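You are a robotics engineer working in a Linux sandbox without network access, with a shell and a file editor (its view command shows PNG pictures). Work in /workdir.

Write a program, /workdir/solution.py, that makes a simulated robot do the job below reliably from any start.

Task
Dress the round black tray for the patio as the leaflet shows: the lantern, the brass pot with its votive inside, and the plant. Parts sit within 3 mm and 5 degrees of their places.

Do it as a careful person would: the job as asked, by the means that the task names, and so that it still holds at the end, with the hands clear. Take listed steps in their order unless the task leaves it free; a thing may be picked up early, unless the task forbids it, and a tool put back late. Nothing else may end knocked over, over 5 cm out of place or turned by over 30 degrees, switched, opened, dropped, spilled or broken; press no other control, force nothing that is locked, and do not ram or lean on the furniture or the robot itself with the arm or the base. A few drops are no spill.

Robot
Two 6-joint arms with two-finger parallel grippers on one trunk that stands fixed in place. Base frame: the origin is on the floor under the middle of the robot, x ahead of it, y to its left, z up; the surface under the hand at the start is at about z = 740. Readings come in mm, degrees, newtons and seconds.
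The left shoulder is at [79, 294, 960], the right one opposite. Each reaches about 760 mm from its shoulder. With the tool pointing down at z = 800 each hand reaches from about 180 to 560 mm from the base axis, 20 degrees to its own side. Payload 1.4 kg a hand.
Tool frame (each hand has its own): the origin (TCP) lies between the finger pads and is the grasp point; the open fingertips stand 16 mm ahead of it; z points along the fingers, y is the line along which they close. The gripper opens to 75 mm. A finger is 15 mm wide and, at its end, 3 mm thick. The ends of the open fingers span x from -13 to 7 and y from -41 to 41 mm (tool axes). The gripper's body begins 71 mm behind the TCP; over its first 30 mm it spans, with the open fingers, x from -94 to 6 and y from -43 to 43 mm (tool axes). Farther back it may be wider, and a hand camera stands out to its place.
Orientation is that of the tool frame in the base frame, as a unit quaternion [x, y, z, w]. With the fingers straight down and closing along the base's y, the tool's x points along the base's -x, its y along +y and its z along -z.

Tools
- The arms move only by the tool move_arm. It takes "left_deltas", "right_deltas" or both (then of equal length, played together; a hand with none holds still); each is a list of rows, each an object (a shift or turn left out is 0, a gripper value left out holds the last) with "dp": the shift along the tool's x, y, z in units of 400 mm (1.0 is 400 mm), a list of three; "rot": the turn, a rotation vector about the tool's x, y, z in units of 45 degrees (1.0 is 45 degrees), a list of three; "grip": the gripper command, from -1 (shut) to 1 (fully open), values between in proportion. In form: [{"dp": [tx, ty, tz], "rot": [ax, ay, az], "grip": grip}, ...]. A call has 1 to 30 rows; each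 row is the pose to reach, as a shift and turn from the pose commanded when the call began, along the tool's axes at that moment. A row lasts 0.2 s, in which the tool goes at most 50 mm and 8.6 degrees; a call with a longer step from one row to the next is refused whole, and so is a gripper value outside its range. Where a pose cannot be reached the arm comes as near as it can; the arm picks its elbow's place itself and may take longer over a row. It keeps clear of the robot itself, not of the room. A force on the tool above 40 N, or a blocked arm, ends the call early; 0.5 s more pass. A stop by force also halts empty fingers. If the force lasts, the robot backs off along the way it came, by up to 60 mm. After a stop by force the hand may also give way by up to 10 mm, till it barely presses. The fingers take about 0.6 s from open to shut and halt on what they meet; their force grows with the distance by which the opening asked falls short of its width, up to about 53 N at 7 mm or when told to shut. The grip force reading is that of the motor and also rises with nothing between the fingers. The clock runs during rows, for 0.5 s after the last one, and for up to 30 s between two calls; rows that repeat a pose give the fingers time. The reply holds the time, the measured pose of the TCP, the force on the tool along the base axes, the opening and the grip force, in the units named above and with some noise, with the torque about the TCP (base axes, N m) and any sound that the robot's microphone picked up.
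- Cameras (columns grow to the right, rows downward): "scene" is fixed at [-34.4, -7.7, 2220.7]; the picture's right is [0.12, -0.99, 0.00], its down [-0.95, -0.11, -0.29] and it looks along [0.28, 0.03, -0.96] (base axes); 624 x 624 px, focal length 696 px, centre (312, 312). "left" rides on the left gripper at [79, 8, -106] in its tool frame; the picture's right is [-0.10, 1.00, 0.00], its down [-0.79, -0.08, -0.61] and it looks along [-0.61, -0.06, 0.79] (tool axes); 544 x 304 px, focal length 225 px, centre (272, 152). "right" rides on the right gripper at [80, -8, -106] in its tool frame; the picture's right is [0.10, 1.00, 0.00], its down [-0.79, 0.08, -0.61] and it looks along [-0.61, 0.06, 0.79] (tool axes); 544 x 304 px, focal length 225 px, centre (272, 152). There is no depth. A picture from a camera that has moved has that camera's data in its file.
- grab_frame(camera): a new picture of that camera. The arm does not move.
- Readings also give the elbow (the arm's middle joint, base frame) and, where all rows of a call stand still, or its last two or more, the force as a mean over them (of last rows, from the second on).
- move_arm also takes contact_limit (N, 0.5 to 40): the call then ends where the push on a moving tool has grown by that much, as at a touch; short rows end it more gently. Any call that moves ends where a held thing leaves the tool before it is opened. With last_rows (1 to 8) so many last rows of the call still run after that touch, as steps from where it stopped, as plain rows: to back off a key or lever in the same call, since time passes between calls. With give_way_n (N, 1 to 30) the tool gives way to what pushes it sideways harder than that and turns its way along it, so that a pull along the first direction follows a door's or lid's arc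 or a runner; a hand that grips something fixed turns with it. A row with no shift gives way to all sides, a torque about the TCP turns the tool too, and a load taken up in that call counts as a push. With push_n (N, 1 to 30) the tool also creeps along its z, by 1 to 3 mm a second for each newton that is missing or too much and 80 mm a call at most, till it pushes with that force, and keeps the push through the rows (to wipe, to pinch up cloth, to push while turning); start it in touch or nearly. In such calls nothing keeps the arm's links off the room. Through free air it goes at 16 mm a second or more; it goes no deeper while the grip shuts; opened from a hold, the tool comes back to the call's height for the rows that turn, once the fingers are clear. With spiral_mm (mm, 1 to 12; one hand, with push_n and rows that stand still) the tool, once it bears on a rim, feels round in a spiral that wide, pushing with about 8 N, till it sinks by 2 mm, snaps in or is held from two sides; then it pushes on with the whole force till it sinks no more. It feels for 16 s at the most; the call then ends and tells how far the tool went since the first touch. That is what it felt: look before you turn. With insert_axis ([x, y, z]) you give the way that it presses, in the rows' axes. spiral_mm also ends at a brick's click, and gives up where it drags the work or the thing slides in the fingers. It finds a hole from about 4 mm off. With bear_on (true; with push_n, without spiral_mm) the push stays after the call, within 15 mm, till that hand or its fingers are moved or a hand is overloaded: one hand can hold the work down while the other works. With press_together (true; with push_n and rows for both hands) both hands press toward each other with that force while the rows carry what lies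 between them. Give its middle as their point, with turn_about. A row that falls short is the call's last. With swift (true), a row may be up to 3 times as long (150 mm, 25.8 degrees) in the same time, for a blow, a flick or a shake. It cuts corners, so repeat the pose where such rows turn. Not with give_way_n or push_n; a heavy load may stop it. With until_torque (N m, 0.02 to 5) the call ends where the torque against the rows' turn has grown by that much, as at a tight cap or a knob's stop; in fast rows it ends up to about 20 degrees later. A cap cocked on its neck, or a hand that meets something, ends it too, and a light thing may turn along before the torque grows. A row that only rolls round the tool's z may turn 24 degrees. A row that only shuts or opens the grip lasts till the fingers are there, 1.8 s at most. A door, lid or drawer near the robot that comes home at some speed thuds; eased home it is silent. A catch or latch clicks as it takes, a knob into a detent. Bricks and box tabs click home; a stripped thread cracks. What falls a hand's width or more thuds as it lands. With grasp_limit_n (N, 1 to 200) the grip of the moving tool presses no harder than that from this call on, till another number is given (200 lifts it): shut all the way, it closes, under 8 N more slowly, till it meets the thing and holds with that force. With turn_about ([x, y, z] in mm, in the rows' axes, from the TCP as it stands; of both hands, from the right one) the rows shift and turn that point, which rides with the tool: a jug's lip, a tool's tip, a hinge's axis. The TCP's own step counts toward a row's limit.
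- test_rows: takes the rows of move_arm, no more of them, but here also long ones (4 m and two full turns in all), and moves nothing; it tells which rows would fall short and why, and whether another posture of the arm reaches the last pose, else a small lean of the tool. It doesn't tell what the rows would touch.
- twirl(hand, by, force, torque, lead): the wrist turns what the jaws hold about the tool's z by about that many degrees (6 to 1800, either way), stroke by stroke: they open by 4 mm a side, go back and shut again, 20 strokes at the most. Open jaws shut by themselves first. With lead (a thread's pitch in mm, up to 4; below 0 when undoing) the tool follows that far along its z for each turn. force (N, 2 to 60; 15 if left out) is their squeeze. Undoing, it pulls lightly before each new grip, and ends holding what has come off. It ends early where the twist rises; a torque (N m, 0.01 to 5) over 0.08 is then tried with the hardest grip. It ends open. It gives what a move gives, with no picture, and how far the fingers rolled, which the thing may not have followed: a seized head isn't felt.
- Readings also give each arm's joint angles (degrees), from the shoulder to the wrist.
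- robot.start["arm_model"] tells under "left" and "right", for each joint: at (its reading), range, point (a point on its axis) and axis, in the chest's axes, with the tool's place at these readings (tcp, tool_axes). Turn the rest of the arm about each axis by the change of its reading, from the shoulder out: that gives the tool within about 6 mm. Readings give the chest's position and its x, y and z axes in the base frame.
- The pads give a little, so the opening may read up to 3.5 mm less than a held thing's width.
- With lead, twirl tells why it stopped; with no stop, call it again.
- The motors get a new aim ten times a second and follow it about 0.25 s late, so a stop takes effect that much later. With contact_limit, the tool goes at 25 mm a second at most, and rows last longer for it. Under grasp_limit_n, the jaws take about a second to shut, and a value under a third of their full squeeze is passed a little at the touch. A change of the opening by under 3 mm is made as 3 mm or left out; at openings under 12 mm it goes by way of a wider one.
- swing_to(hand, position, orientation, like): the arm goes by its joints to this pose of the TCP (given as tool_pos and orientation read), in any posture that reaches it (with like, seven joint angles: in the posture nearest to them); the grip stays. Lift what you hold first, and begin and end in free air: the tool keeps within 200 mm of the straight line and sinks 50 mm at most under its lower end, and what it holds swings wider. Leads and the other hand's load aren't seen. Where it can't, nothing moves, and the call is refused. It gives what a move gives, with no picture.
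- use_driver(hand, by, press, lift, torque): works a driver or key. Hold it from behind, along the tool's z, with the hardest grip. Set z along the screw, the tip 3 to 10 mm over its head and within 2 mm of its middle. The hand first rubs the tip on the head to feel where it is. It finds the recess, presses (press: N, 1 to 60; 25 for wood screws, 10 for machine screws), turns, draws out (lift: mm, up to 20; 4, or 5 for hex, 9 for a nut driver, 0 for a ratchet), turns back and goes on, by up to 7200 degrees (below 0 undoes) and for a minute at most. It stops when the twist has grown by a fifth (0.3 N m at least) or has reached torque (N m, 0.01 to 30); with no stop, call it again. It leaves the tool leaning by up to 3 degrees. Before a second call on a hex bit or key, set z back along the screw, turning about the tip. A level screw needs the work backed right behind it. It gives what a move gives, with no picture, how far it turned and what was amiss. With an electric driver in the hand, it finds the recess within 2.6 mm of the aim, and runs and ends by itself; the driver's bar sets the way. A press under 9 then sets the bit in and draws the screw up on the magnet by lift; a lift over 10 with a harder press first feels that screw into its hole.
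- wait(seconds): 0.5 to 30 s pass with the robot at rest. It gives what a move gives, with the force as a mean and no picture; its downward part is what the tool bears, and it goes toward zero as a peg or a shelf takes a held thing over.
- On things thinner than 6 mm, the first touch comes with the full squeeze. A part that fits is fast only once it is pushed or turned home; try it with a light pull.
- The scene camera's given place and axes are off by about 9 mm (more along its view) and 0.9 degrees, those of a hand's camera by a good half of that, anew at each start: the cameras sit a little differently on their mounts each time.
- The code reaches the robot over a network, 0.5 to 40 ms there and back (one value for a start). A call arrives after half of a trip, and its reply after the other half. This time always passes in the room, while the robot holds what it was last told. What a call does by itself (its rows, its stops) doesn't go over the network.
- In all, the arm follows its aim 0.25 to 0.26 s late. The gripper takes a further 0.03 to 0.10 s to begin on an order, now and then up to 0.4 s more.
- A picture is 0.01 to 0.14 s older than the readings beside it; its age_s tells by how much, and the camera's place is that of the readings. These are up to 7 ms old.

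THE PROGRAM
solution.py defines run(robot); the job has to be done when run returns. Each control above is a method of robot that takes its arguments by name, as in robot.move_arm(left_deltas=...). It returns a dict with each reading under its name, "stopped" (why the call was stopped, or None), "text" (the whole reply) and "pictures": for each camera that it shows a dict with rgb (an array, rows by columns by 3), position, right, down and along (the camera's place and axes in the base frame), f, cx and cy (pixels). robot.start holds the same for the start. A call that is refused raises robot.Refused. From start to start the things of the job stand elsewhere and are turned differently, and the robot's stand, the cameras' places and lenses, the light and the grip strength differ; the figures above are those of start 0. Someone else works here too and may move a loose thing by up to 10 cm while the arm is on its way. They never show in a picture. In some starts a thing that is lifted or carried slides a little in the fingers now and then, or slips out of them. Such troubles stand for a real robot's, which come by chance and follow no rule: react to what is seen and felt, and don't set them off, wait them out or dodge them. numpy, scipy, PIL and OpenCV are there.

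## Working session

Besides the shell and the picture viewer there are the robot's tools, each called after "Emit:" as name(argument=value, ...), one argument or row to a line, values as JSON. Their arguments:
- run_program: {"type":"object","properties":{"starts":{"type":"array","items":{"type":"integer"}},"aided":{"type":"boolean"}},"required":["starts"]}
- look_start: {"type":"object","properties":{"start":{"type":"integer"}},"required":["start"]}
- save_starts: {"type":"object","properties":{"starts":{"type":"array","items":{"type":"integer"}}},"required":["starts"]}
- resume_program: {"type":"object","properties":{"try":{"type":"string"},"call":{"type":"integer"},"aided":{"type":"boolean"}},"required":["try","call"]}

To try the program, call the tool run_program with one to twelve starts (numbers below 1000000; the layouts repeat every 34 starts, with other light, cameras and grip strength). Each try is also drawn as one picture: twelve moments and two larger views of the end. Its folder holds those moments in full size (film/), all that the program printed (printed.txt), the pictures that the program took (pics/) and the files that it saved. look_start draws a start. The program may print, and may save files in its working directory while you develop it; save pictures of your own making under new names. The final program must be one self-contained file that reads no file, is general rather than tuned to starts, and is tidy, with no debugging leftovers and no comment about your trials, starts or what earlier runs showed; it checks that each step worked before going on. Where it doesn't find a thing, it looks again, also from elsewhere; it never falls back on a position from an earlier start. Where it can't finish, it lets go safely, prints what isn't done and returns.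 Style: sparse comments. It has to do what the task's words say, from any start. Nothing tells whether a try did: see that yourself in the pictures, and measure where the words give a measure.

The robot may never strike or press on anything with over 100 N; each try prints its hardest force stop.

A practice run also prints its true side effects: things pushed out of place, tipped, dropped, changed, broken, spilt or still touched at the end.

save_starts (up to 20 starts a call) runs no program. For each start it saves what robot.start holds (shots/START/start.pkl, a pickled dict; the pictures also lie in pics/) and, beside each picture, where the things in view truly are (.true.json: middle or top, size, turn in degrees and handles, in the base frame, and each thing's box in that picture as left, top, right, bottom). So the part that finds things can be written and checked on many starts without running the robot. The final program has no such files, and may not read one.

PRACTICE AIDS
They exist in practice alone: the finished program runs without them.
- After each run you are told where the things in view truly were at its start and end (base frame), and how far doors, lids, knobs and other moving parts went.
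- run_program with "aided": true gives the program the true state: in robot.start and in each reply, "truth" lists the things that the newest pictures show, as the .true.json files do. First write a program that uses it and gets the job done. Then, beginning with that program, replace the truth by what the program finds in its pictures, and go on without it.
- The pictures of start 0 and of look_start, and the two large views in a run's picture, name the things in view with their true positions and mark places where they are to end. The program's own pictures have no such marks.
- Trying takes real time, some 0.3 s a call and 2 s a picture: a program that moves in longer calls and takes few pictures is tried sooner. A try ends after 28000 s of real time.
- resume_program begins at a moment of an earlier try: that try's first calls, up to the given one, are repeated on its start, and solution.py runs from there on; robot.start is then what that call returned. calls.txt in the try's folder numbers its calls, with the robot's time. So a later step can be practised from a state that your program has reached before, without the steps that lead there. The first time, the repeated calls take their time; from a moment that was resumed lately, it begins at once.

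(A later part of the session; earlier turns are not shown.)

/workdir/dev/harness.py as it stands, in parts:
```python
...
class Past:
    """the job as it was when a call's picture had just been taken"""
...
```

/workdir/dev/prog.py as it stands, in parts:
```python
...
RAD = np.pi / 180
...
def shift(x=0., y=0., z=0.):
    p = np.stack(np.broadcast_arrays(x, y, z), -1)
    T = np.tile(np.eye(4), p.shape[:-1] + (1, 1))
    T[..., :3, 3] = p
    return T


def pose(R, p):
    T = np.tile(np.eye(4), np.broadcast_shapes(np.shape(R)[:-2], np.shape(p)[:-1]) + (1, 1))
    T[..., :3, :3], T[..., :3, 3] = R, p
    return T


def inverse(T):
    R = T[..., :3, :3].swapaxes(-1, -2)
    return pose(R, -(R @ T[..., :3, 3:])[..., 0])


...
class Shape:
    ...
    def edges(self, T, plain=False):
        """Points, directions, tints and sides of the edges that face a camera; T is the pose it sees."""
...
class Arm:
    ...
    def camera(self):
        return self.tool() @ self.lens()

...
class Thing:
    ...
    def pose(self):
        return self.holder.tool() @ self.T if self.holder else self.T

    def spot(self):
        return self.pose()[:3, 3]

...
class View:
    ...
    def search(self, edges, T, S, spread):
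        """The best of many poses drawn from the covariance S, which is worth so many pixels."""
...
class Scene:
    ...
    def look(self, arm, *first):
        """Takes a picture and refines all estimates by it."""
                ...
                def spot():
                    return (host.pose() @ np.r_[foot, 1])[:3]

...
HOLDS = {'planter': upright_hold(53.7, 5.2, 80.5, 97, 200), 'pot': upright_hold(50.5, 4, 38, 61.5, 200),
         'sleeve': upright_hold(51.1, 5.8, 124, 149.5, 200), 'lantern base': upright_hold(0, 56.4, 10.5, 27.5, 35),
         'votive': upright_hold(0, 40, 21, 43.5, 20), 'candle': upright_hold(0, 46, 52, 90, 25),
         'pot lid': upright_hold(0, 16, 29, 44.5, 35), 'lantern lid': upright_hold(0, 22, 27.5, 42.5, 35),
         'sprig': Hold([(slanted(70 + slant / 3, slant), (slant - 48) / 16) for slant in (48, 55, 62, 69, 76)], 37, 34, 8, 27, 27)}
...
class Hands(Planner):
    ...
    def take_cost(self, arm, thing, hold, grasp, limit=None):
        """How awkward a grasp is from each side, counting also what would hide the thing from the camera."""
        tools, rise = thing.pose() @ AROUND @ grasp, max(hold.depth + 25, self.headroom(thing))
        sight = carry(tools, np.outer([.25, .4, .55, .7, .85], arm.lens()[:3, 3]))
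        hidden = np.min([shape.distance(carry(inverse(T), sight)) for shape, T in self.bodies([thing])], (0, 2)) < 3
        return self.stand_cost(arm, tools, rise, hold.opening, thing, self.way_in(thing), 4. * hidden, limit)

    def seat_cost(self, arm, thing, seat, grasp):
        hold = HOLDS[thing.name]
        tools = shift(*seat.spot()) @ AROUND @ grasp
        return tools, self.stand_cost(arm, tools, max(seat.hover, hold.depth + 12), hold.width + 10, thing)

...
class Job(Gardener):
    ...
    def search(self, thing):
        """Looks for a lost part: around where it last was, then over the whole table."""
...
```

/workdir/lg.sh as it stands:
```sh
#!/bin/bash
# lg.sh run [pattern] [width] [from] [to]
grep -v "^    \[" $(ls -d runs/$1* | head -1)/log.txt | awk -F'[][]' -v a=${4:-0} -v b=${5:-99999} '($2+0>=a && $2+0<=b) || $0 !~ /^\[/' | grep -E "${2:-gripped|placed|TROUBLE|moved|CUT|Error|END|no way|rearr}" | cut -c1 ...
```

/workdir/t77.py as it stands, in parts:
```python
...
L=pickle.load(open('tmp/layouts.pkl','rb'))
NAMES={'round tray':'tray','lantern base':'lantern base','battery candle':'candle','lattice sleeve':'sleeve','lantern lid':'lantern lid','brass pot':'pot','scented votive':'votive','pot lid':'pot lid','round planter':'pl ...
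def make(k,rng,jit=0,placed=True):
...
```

```bash
cd /workdir && ./lg.sh 034_start329 "gripped sleeve|lifted sleeve|TROUBLE|placed sl|over sleeve|moved|\| .*sleeve true|UNSTACK" 170 255 400 | sed 's/lantern base true/base/; s/ true / /' | head -100
```

```text
[255] moved sleeve 0.38 0.61 [ 0.64  0.42  1.03 -0.48  0.29  0.21]
[255]      | base [540 113 759] t0 y-113 err [10.8 -1.6 -1.1] t0.1 | sleeve [531 103 848] t1 y87 err [17.   8.7 -1.5] t0.2
[255] over sleeve [-2.56  0.5  20.55] 0.24
[257]      | base [540 113 759] t0 y-113 err [10.8 -1.7 -1.1] t0.1 | sleeve [535 102 845] t0 y86 err [16.9  7.9 -1.5] t0.6
[257] over sleeve [ 1.76 -1.3  17.58] 0.56
[259]      | base [540 113 759] t0 y-113 err [10.8 -1.7 -1.1] t0.1 | sleeve [532 104 841] t1 y87 err [16.2  8.7 -0.6] t0.2
[259] over sleeve [-2.91  1.43 14.48] 0.21
[261]      | base [540 113 759] t0 y-113 err [10.8 -1.7 -1.1] t0.1 | sleeve [534 105 843] t1 y87 err [16.4  7.5 -1.8] t0.2
[261] over sleeve [-0.4   1.41 15.33] 0.16
[263]      | base [540 113 759] t0 y-113 err [10.8 -1.7 -1.1] t0.1 | sleeve [537 103 836] t1 y87 err [16.5  7.7 -1.5] t0.6
[263] over sleeve [ 3.35 -0.91  8.61] 0.61
[266]      | base [540 113 759] t0 y-113 err [10.8 -1.7 -1.1] t0.1 | sleeve [533 104 932] t1 y87 err [15.9  8.6 -1.2] t0.6
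[266] over sleeve [ -2.6   1.  104.9] 0.56
[269]      | base [540 113 759] t0 y-113 err [10.5  3.1 -0.9] t0.2 | sleeve [532 104 932] t1 y87 err [12.6 10.9 -5.7] t1.3
[269] over sleeve [ -7.12   0.08 100.15] 1.34
[273]      | base [540 113 759] t0 y-113 err [10.5  3.  -0.9] t0.2 | sleeve [538 105 859] t1 y86 err [11.3 10.2 -6.4] t0.3
[273] over sleeve [-1.25 -0.49 26.45] 0.3
[275]      | base [540 113 759] t0 y-113 err [10.5  3.  -0.9] t0.2 | sleeve [537 105 846] t1 y87 err [11.8 10.5 -5.9] t0.1
[275] over sleeve [-1.9  -0.66 13.98] 0.12
[277]      | base [540 113 759] t0 y-113 err [10.5  3.  -0.9] t0.2 | sleeve [539 107 836] t1 y86 err [11.6  9.8 -6.2] t0.2
[277] over sleeve [0.28 0.7  3.69] 0.15
[280]      | base [540 113 759] t0 y-113 err [10.5  3.  -0.9] t0.2 | sleeve [539 108 857] t1 y87 err [11.6 10.  -5.7] t0.2
[280] over sleeve [ 0.16  2.15 25.14] 0.17
[282]      | base [540 113 759] t0 y-113 err [10.5  3.  -0.9] t0.2 | sleeve [538 106 847] t1 y87 err [11.2 10.1 -6.6] t0.2
[282] over sleeve [-1.14 -0.06 14.26] 0.2
[284]      | base [540 113 759] t0 y-113 err [10.5  3.  -0.9] t0.2 | sleeve [536 106 836] t1 y86 err [12.2  9.9 -5.8] t0.1
[284] over sleeve [-2.23 -0.12  4.11] 0.11
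[286]      | base [540 113 759] t0 y-113 err [10.5  3.  -0.9] t0.2 | sleeve [536 105 836] t1 y86 err [12.4 10.7 -6. ] t0.1
[286] over sleeve [-1.99 -0.34  3.9 ] 0.13
[289]      | base [540 113 759] t0 y-113 err [10.5  3.  -0.9] t0.2 | sleeve [536 106 932] t1 y87 err [12.7 10.1 -4.8] t0.3
[289] over sleeve [ -2.15   0.27 101.06] 0.26
[292]      | base [540 113 759] t0 y-113 err [11.4  3.6 -1. ] t0.3 | sleeve [537 107 931] t1 y87 err [11.9  9.5 -6.1] t0.5
[292] over sleeve [-2.79 -0.77 98.89] 0.46
[296]      | base [540 113 759] t0 y-113 err [11.4  3.6 -1. ] t0.3 | sleeve [538 108 860] t1 y87 err [11.6 10.4 -8.7] t0.2
[296] over sleeve [-2.08  1.69 25.35] 0.2
[298]      | base [540 113 759] t0 y-113 err [11.4  3.6 -1. ] t0.3 | sleeve [538 106 847] t0 y86 err [12.  11.5 -8.3] t0.3
[298] TROUBLE Trouble('the sleeve has slipped')
[302]      | sleeve [605 444 850] t1 y100 err [10.4 11.2 -8.8] t0.2
[302] TROUBLE in recovery the sleeve has slipped
[304]      | sleeve [605 444 849] t1 y101 err [13.4  9.7 -8.6] t0.9
[308]      | sleeve [602 449 815] t0 y100 err [11.7  5.7 -0.8] t0.1
[310]      | sleeve [602 449 815] t0 y100 err [11.   5.5 -0.9] t0.1
[312]      | sleeve [602 449 815] t0 y100 err [11.2  5.6 -0.8] t0.1
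[314]      | sleeve [602 449 815] t0 y100 err [11.2  5.6 -0.8] t0.1
[316]      | sleeve [602 449 815] t0 y100 err [11.1  5.6 -0.8] t0.1
[318] gripped sleeve 5.2
[319]      | sleeve [609 450 817] t2 y105 err [10.6  4.5 -0.5] t2.1
[321]      | sleeve [605 448 835] t2 y105 err [12.3  6.3 -1.9] t1.8
[321] lifted sleeve 5.2 [-4.18 -5.36  0.76 -0.14 -0.06 -4.13]
[323]      | base [540 113 759] t0 y-113 err [11.5  3.6 -1. ] t0.3 | sleeve [538 113 928] t1 y74 err [12.   4.6 -0.7] t0.5
[325]      | base [540 113 759] t0 y-113 err [11.5  3.6 -1. ] t0.3 | sleeve [539 112 852] t0 y74 err [11.6  4.4 -1.3] t0.2
[325] over sleeve [-0.96 -0.51 24.72] 0.21
[327]      | base [540 113 759] t0 y-113 err [11.5  3.6 -1. ] t0.3 | sleeve [538 113 841] t1 y73 err [12.   4.2 -1.2] t0.4
[327] over sleeve [-1.99  0.87 13.82] 0.39
[329]      | base [540 113 759] t0 y-113 err [11.5  3.6 -1. ] t0.3 | sleeve [540 111 841] t0 y74 err [11.6  5.1 -0.3] t0.2
[329] over sleeve [ 0.27 -0.57 14.69] 0.17
[331]      | base [540 113 759] t0 y-113 err [11.5  3.6 -1. ] t0.3 | sleeve [538 112 840] t1 y74 err [11.6  4.8 -0.7] t0.2
[331] over sleeve [-2.24  0.32 13.34] 0.23
[333]      | base [540 112 759] t0 y-113 err [11.7  5.  -1. ] t0.3 | sleeve [541 111 827] t0 y74 err [11.3  5.  -0.6] t0.1
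[333] over sleeve [ 0.61 -1.26  0.49] 0.14
[336]      | base [540 112 759] t0 y-113 err [11.7  5.  -1.1] t0.3 | sleeve [540 112 933] t0 y74 err [12.2  4.7 -0.4] t0.3
[336] over sleeve [  0.8   -0.39 106.61] 0.27
[339]      | base [540 112 759] t0 y-113 err [11.3  4.9 -1.1] t0.3 | sleeve [540 112 933] t0 y74 err [11.5  4.6 -1.6] t0.4
[339] over sleeve [ -0.26  -0.48 105.53] 0.35
[343]      | base [540 112 759] t0 y-113 err [11.4  5.  -1.1] t0.3 | sleeve [540 113 852] t1 y74 err [10.9  4.3 -0.8] t0.7
[343] over sleeve [ 0.28  0.72 25.34] 0.71
[345]      | base [540 112 759] t0 y-113 err [11.4  5.  -1.1] t0.3 | sleeve [538 110 841] t0 y74 err [11.5  5.2 -0.6] t0.2
[345] over sleeve [-1.66 -1.91 14.52] 0.16
[347]      | base [540 112 759] t0 y-113 err [11.4  5.  -1.1] t0.3 | sleeve [538 113 841] t1 y74 err [11.7  5.  -1.1] t0.2
[347] over sleeve [-1.91  1.07 14.02] 0.19
[349]      | base [540 112 759] t0 y-113 err [11.4  5.  -1.1] t0.3 | sleeve [538 113 841] t0 y74 err [11.7  4.9 -0.6] t0.1
[349] over sleeve [-1.84  0.95 14.52] 0.13
[351]      | base [540 112 759] t0 y-113 err [11.4  5.  -1.1] t0.3 | sleeve [538 113 836] t0 y74 err [11.4  4.3 -1.5] t0.2
[351] over sleeve [-1.94  0.06  8.63] 0.17
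[353]      | base [541 112 759] t0 y-113 err [10.4  5.  -1.1] t0.3 | sleeve [538 113 836] t0 y74 err [11.7  4.3 -1.4] t0.2
[353] over sleeve [-1.57  0.05  8.68] 0.2
[356]      | base [541 112 759] t0 y-113 err [10.4  5.  -1.1] t0.3 | sleeve [539 112 850] t1 y74 err [11.4  4.5 -0.7] t0.3
[356] over sleeve [-1.41 -0.51 23.36] 0.33
[358]      | base [541 112 759] t0 y-113 err [10.4  5.  -1.1] t0.3 | sleeve [541 111 841] t0 y74 err [11.8  4.5 -0.4] t0.2
[358] over sleeve [ 1.21 -1.68 14.66] 0.2
[360]      | base [541 112 759] t0 y-113 err [10.4  5.  -1.1] t0.3 | sleeve [541 111 841] t0 y74 err [12.   4.5 -0.4] t0.1
[360] over sleeve [ 1.55 -1.71 14.73] 0.12
[362]      | base [541 112 759] t0 y-113 err [10.4  5.  -1.1] t0.3 | sleeve [541 111 841] t0 y74 err [11.7  4.7 -0.5] t0.1
[362] over sleeve [ 1.22 -1.48 14.55] 0.09
[364]      | base [540 112 759] t0 y-113 err [11.7  4.8 -1.1] t0.3 | sleeve [540 112 827] t0 y74 err [11.2  4.3 -0.8] t0.3
[364] over sleeve [-0.16 -0.72  0.24] 0.28
[367]      | base [540 112 759] t0 y-113 err [11.5  4.8 -1. ] t0.3 | sleeve [540 112 827] t0 y74 err [11.1  4.7 -0.8] t0.1
[370]      | base [540 112 759] t0 y-113 err [10.9  5.1 -1. ] t0.3 | sleeve [540 112 827] t0 y74 err [10.8  4.8 -0.6] t0.1
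[370] over sleeve [-0.01 -0.44  0.42] 0.1
[370] placed sleeve [('lantern base', np.float64(7.1)), ('candle', np.float64(6.8)), ('sleeve', np.float64(7.0))]
[370] UNSTACK lantern base
[372]      | sleeve [540 112 827] t0 y74 err [10.9  4.7 -0.7] t0.2
[374]      | sleeve [540 112 827] t0 y74 err [11.   4.6 -0.8] t0.2
[376]      | sleeve [540 112 827] t0 y74 err [11.   4.6 -0.8] t0.2
[378]      | sleeve [540 112 827] t0 y74 err [11.1  4.5 -0.8] t0.2
[380] gripped sleeve 6.3
[381]      | sleeve [546 109 828] t1 y79 err [10.9  4.2 -0.4] t1.5
[383]      | sleeve [543 110 929] t1 y79 err [12.4  4.1 -0.1] t1.3
[383] lifted sleeve 6.3 [-4.91 -4.6   0.49 -0.48  0.09 -3.87]
[385]      | sleeve [603 448 841] t0 y117 err [11.8  5.4 -1.4] t0.2
```

```bash
cd /workdir && cat > t123.py <<'E'
# which sleeve pitches are feasible, per layout: take cost / seat cost
import sys
from t77 import *
np.set_printoptions(precision=1,suppress=True,linewidth=220)
rng=np.random.default_rng(int(sys.argv[1]))
for k in range(34):
    if k not in L or 'lattice sleeve' not in L[k]: continue
    job=make(k,rng,placed=False)
    for n in 'planter','pot','lantern base','votive','candle':
        s=job.seats[n];job.parts[n].T=shift(*s.spot());job.placed[job.parts[n]]=s
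    th,seat,hold=job.parts['sleeve'],job.seats['sleeve'],HOLDS['sleeve'];o=[]
    for arm in job.arms:
        t={};s={};tot={}
        for g,dis in hold.grasps:
            p=int(round(np.arctan2(g[0,2],-g[2,2])/RAD))
            if p<16: continue
            a=job.take_cost(arm,th,hold,g).min();b=job.seat_cost(arm,th,seat,g)[1].min()
            t[p]=min(t.get(p,np.inf),a);s[p]=min(s.get(p,np.inf),b)
        o.append(arm.name[0]+' take '+str(np.array(list(t.values())))+' seat '+str(np.array(list(s.values()))))
    print(k,th.spot()[:2].round(),seat.spot()[:2].round(),' | '.join(o).replace('inf','-').replace('  ',' '))
E
OMP_NUM_THREADS=1 python t123.py 0 | cut -c1-190
```

```text
0 [406. 442.] [425.  93.] l take [0. 0. 0. 0. 0.] seat [0. 0. 0. 0. 0.] | r take [- - - - -] seat [- - 0. 0. 0.]
1 [550. 401.] [518. 100.] l take [0. 0. 0. 0. 0.] seat [- 0. 0. 0. 0.] | r take [- - - - -] seat [- - - - 0.]
2 [578. 351.] [417.  24.] l take [0.1 0. 0. 0. 0. ] seat [0.1 0. 0. 0. 0. ] | r take [- - - - -] seat [0.6 0. 0. 0. 0. ]
3 [497. 512.] [510. 156.] l take [0. 0. 0. 0. 0.] seat [0.4 0. 0. 0. 0. ] | r take [- - - - -] seat [- - - - -]
4 [675. 257.] [557.   3.] l take [- - - 0. 0.] seat [- - - 0. 0.] | r take [- - - - -] seat [- - - 0.1 0. ]
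5 [580. 529.] [507. 140.] l take [- 0.6 0. 0. 0. ] seat [0.2 0. 0. 0. 0. ] | r take [- - - - -] seat [- - - - 0.3]
6 [436. 356.] [431.  55.] l take [0. 0. 0. 0. 0.] seat [0.2 0. 0. 0. 0. ] | r take [- - - - -] seat [- 0.3 0. 0. 0. ]
7 [470. 546.] [488. 192.] l take [0. 0. 0. 0. 0.] seat [0. 0. 0. 0. 0.] | r take [- - - - -] seat [- - - - -]
8 [454. 466.] [424. 138.] l take [0. 0. 0. 0. 0.] seat [0. 0. 0. 0. 0.] | r take [- - - - -] seat [- - - 0. 0.]
9 [671. 423.] [491.  76.] l take [- - - 0.1 0. ] seat [0.6 0. 0. 0. 0. ] | r take [- - - - -] seat [- - - 0. 0.]
10 [508. 422.] [539.  36.] l take [0. 0. 0. 0. 0.] seat [- - 0.1 0. 0. ] | r take [- - - - -] seat [- - - 0.2 0. ]
11 [516. 327.] [433. -17.] l take [0. 0. 0. 0. 0.] seat [- 0.1 0. 0. 0. ] | r take [- - - - -] seat [0.2 0. 0. 0. 0. ]
12 [532. 518.] [524. 199.] l take [0.1 0. 0. 0. 0. ] seat [0.3 0. 0. 0. 0. ] | r take [- - - - -] seat [- - - - -]
13 [543. 407.] [474. 133.] l take [0. 0. 0. 0. 0.] seat [0.1 0. 0. 0. 0. ] | r take [- - - - -] seat [- - - - 0.]
14 [624. 391.] [489.  46.] l take [- - 0. 0. 0.] seat [0.8 0. 0. 0. 0. ] | r take [- - - - -] seat [- - 0.1 0. 0. ]
15 [480. 365.] [450.  85.] l take [0. 0. 0. 0. 0.] seat [0.1 0. 0. 0. 0. ] | r take [- - - - -] seat [- - 0.1 0. 0. ]
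16 [650. 418.] [522.  96.] l take [- - 0.6 0. 0. ] seat [- 0. 0. 0. 0.] | r take [- - - - -] seat [- - - - 0.]
17 [504. 471.] [445. 146.] l take [0. 0. 0. 0. 0.] seat [0. 0. 0. 0. 0.] | r take [- - - - -] seat [- - - 0.2 0. ]
18 [534. 472.] [511.  95.] l take [0. 0. 0. 0. 0.] seat [0.6 0. 0. 0. 0. ] | r take [- - - - -] seat [- - - 0.5 0. ]
19 [431. 572.] [461. 180.] l take [0. 0. 0. 0. 0.] seat [0. 0. 0. 0. 0.] | r take [- - - - -] seat [- - - - 0.3]
20 [540. 416.] [443.  33.] l take [0. 0. 0. 0. 0.] seat [0.3 0. 0. 0. 0. ] | r take [- - - - -] seat [- 0.1 0. 0. 0. ]
21 [521. 475.] [524.  94.] l take [0. 0. 0. 0. 0.] seat [- 0.1 0. 0. 0. ] | r take [- - - - -] seat [- - - - 0.]
22 [543. 441.] [479. 140.] l take [0. 0. 0. 0. 0.] seat [0.2 0. 0. 0. 0. ] | r take [- - - - -] seat [- - - - 0.]
23 [527. 452.] [534. 110.] l take [0. 0. 0. 0. 0.] seat [- 0. 0. 0. 0.] | r take [- - - - -] seat [- - - - 0.2]
24 [608. 407.] [459. 100.] l take [- 0.2 0. 0. 0. ] seat [0.1 0. 0. 0. 0. ] | r take [- - - - -] seat [- - - 0. 0.]
25 [391. 221.] [400.  -0.] l take [0. 0. 0. 0. 0.] seat [0.2 0. 0. 0. 0. ] | r take [- - - 0.1 0. ] seat [0.1 0. 0. 0. 0. ]
26 [547. 422.] [516.  55.] l take [0.1 0. 0. 0. 0. ] seat [- 0.3 0. 0. 0. ] | r take [- - - - -] seat [- - - 0. 0.]
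27 [482. 363.] [404. -18.] l take [0. 0. 0. 0. 0.] seat [0.3 0. 0. 0. 0. ] | r take [- - - - -] seat [0.2 0. 0. 0. 0. ]
28 [420. 452.] [452.  84.] l take [0. 0. 0. 0. 0.] seat [0.1 0. 0. 0. 0. ] | r take [- - - - -] seat [- - 0.1 0. 0. ]
29 [516. 383.] [412.  43.] l take [0. 0. 0. 0. 0.] seat [0.1 0. 0. 0. 0. ] | r take [- - - - -] seat [0.8 0. 0. 0. 0. ]
30 [406. 302.] [418.  88.] l take [0. 0. 0. 0. 0.] seat [0.1 0. 0. 0. 0. ] | r take [- - - - -] seat [- 0.7 0. 0. 0. ]
31 [528. 515.] [473. 193.] l take [0.1 0. 0. 0. 0. ] seat [0.1 0. 0. 0. 0. ] | r take [- - - - -] seat [- - - - -]
32 [622. 359.] [511.  26.] l take [- 0.4 0. 0. 0. ] seat [- 0.6 0. 0. 0. ] | r take [- - - - -] seat [- - 0.2 0. 0. ]
33 [484. 516.] [525. 141.] l take [0. 0. 0. 0. 0.] seat [0.6 0. 0. 0. 0. ] | r take [- - - - -] seat [- - - - -]
```

```bash
cd /workdir && cat > t124.py <<'E'
# how much of the held sleeve the own camera sees
import sys,glob,re;import numpy as np
sys.path[:0]=['dev'];import prog as P,harness as H
for run in '034_start304','034_start316','034_start329','033_start310','034_start311','034_start333','034_start312','033_start304':
    past=H.Past(run);L=open(past.dir+'/log.txt').read().split('\n');pitch=None;o=[]
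    for i,l in enumerate(L):
        m=re.search(r'choose sleeve (\w+) \S+ pitch ([\d.]+)',l)
        if m: pitch=m[1][0]+m[2]
        m=re.match(r'\[(\d+)\] lifted sleeve',l)
        if m:
            job,arm,first=past.at(int(m[1]));th=job.parts['sleeve'];v=job.look(arm,th);f=v.fits.get(th)
            eye=P.inverse(th.pose())@arm.camera()[:,3]
            o.append((pitch,f and (f.count,round(f.match,2),round(f.edges[:,2].min())),'eye z',round(eye[2])))
    print(run,o)
E
OMP_NUM_THREADS=1 python t124.py 2>&1 | sed 's/np.float64//g' | grep -v "^\[" | cut -c1-420;  ./lg.sh 034_start329 "gripped sleeve|lifted sleeve|TROUBLE|placed sl|over sleeve|moved|look|\| .*sleeve true|UNSTACK" 170 224 255 | sed 's/lantern base true/base/; s/ true / /' | head -60
```

```text
034_start304 [('l32.0', (158, (0.89), 15), 'eye z', 183)]
034_start316 [('l40.0', (97, (0.69), 48), 'eye z', 171), ('l40.0', (81, (0.72), 53), 'eye z', 170)]
034_start329 [('l32.0', (161, (0.85), 10), 'eye z', 184), ('l40.0', (115, (0.16), 19), 'eye z', 165), ('l32.0', (166, (0.87), 1), 'eye z', 185), ('l32.0', (152, (0.78), 1), 'eye z', 183), ('l32.0', (166, (0.85), 1), 'eye z', 186)]
033_start310 [('l40.0', (103, (0.57), 44), 'eye z', 173)]
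034_start311 [('l32.0', (244, (0.88), 19), 'eye z', 193)]
034_start333 [('l24.0', (240, (0.98), 1), 'eye z', 209)]
034_start312 [('l16.0', (255, (0.98), 1), 'eye z', 225)]
033_start304 [('l32.0', (171, (0.92), 19), 'eye z', 185), ('l32.0', (234, (0.76), 19), 'eye z', 187), ('r40.0', (55, (0.64), 29), 'eye z', 168), ('r48.0', (42, (0.64), 39), 'eye z', 148), ('l40.0', (33, (0.64), 44), 'eye z', 165), ('l32.0', (208, (0.84), 24), 'eye z', 187), ('l32.0', (186, (0.91), 24), 'eye z', 185)]
[225] look 100 left slee:161/85 leat:56/100
[225]      | sleeve [527 454 836] t1 y113 err [11.6  5.2 -0.5] t0.9
[225] lifted sleeve 5.9 [-5.41  2.48  2.03  1.78 -0.44  4.38]
[227] look 101 left slee:164/72 tray:17/82 leat:40/92 plar:130/100 blok:97/97
[227]      | base [533 110 759] t0 y-106 err [11.4  5.  -1. ] t0.0 | sleeve [531 111 929] t1 y72 err [12.3  4.8 -0.1] t0.5
[229] look 102 left slee:160/67 tray:16/62 leat:32/100 plar:327/98 blok:92/99
[229]      | base [533 110 759] t0 y-106 err [11.4  5.  -1. ] t0.0 | sleeve [532 111 853] t0 y72 err [11.7  4.5 -0.6] t0.2
[229] over sleeve [-0.67  0.33 26.43] 0.17
[231] look 103 left slee:161/68 tray:16/100 leat:32/100 plar:330/98 blok:88/94
[231]      | base [533 110 759] t0 y-106 err [11.4  5.  -1. ] t0.0 | sleeve [533 111 843] t0 y72 err [11.7  4.5 -0.8] t0.2
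[231] over sleeve [ 0.61  0.42 16.18] 0.22
[233] look 104 left slee:166/79 tray:19/89 leat:33/100 plar:338/97 blok:80/96
[233]      | base [533 110 759] t0 y-106 err [11.4  5.  -1. ] t0.0 | sleeve [533 111 827] t0 y72 err [11.5  4.7 -0.6] t0.3
[233] over sleeve [0.51 0.61 0.36] 0.31
[236] look 105 left slee:297/74 tray:16/62 leat:29/100 plar:275/99 blok:83/99
[236]      | base [533 110 759] t0 y-106 err [11.2  5.2 -1. ] t0.0 | sleeve [533 111 827] t0 y72 err [10.9  4.7 -0.7] t0.1
[238] moved lantern base 0.32 0.69 [ 7.47 -3.93  0.9  -0.04  0.03 -0.01]
[238] look 106 left lane:36/69 slee:191/100 leat:58/86 tray:153/99 plar:152/99 pott:100/77 land:64/89 cane:41/90 blok:45/100 vote:16/56 sprg:14/93
[238]      | base [533 110 759] t0 y-106 err [17.9  1.4 -1.1] t0.1 | sleeve [533 111 827] t0 y72 err [10.8  4.8 -0.4] t0.1
[238] over sleeve [-7.11  4.32  0.65] 0.09
[238] TROUBLE Trouble('the sleeve is not in its place')
[240] look 107 left slee:194/97 leat:45/80 tray:124/96 pott:139/95 plar:241/99 cane:40/90 vote:49/65
[240]      | sleeve [533 111 827] t0 y72 err [10.9  4.7 -0.5] t0.1
[242] look 108 left slee:299/74 tray:18/100 leat:63/79 plar:179/99 blok:40/98
[242]      | sleeve [533 111 827] t0 y72 err [10.8  4.7 -0.5] t0.1
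[244] look 109 left slee:292/68 tray:18/83 leat:35/86 plar:233/100 blok:47/94
[244]      | sleeve [533 111 827] t0 y72 err [10.8  4.7 -0.5] t0.1
[246] look 110 left slee:39/38 tray:18/100 leat:36/100 plar:296/95 blok:43/86
[246]      | sleeve [533 111 827] t0 y72 err [10.8  4.7 -0.5] t0.1
[248] gripped sleeve 6.3
[249] look 111 left slee:34/44 tray:18/100 leat:43/81 plar:295/94 blok:42/93
[249]      | sleeve [538 111 828] t2 y67 err [ 5.8  4.7 -1.6] t0.1
[251] look 112 left slee:115/16 leat:57/84 plar:66/100 blok:51/100
[251]      | sleeve [535 113 923] t2 y67 err [ 6.   4.1 -1.3] t1.0
[251] lifted sleeve 6.3 [ 0.63  1.    0.46 -0.08  0.34  0.37]
[253] look 113 left slee:39/51 leat:47/91
[253]      | base [540 113 759] t0 y-113 err [10.8 -1.7 -1.1] t0.1 | sleeve [542 111 930] t2 y87 err [16.7  8.3 -0. ] t1.7
[255] moved sleeve 0.38 0.61 [ 0.64  0.42  1.03 -0.48  0.29  0.21]
[255] look 114 left slee:100/61 tray:16/100 leat:66/89 plar:136/100
[255]      | base [540 113 759] t0 y-113 err [10.8 -1.6 -1.1] t0.1 | sleeve [531 103 848] t1 y87 err [17.   8.7 -1.5] t0.2
[255] over sleeve [-2.56  0.5  20.55] 0.24
```

```bash
cd /workdir && ls && wc -l src/*
```

```text
acc.py
build.py
dev
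e1.py
e2.py
e3.py
ed.py
lg.sh
mem.sh
pics
rp.py
runs
shots
solution.py
src
start0
t1.py
t10.py
t100.py
t101.py
t102.py
t103.py
t104.py
t105.py
t106.py
t107.py
t108.py
t109.py
t11.py
t110.py
t111.py
t112.py
t113.py
t114.py
t115.py
t116.py
t117.py
t118.py
t119.py
t12.py
t120.py
t121.py
t122.py
t123.py
t124.py
t13.py
t14.py
t15.py
t16.py
t17.py
t18.py
t19.py
t2.py
t20.py
t21.py
t22.py
t23.py
t24.py
t25.py
t26.py
t27.py
t3.py
t30.py
t31.py
t32.py
t4.py
t40.py
t41.py
t42.py
t43.py
t44.py
t45.py
t46.py
t47.py
t48.py
t5.py
t50.py
t51.py
t52.py
t53.py
t54.py
t55.py
t56.py
t57.py
t58.py
t6.py
t60.py
t61.py
t62.py
t63.py
t64.py
t65.py
t66.py
t67.py
t68.py
t69.py
t7.py
t70.py
t71.py
t72.py
t73.py
t74.py
t75.py
t76.py
t77.py
t78.py
t79.py
t8.py
t80.py
t81.py
t82.py
t83.py
t84.py
t85.py
t86.py
t87.py
t88.py
t89.py
t9.py
t90.py
t91.py
t92.py
t93.py
t94.py
t95.py
t96.py
t97.py
t98.py
t99.py
tab.py
tmp
tools_m.py
v000.jpg
   203 src/a_geom.py
   189 src/b_shapes.py
   234 src/c_arm.py
   238 src/d_vision.py
   365 src/e_scene.py
   191 src/f_plan.py
   410 src/g_hands.py
   124 src/h_sprigs.py
   387 src/i_job.py
  2341 total
```

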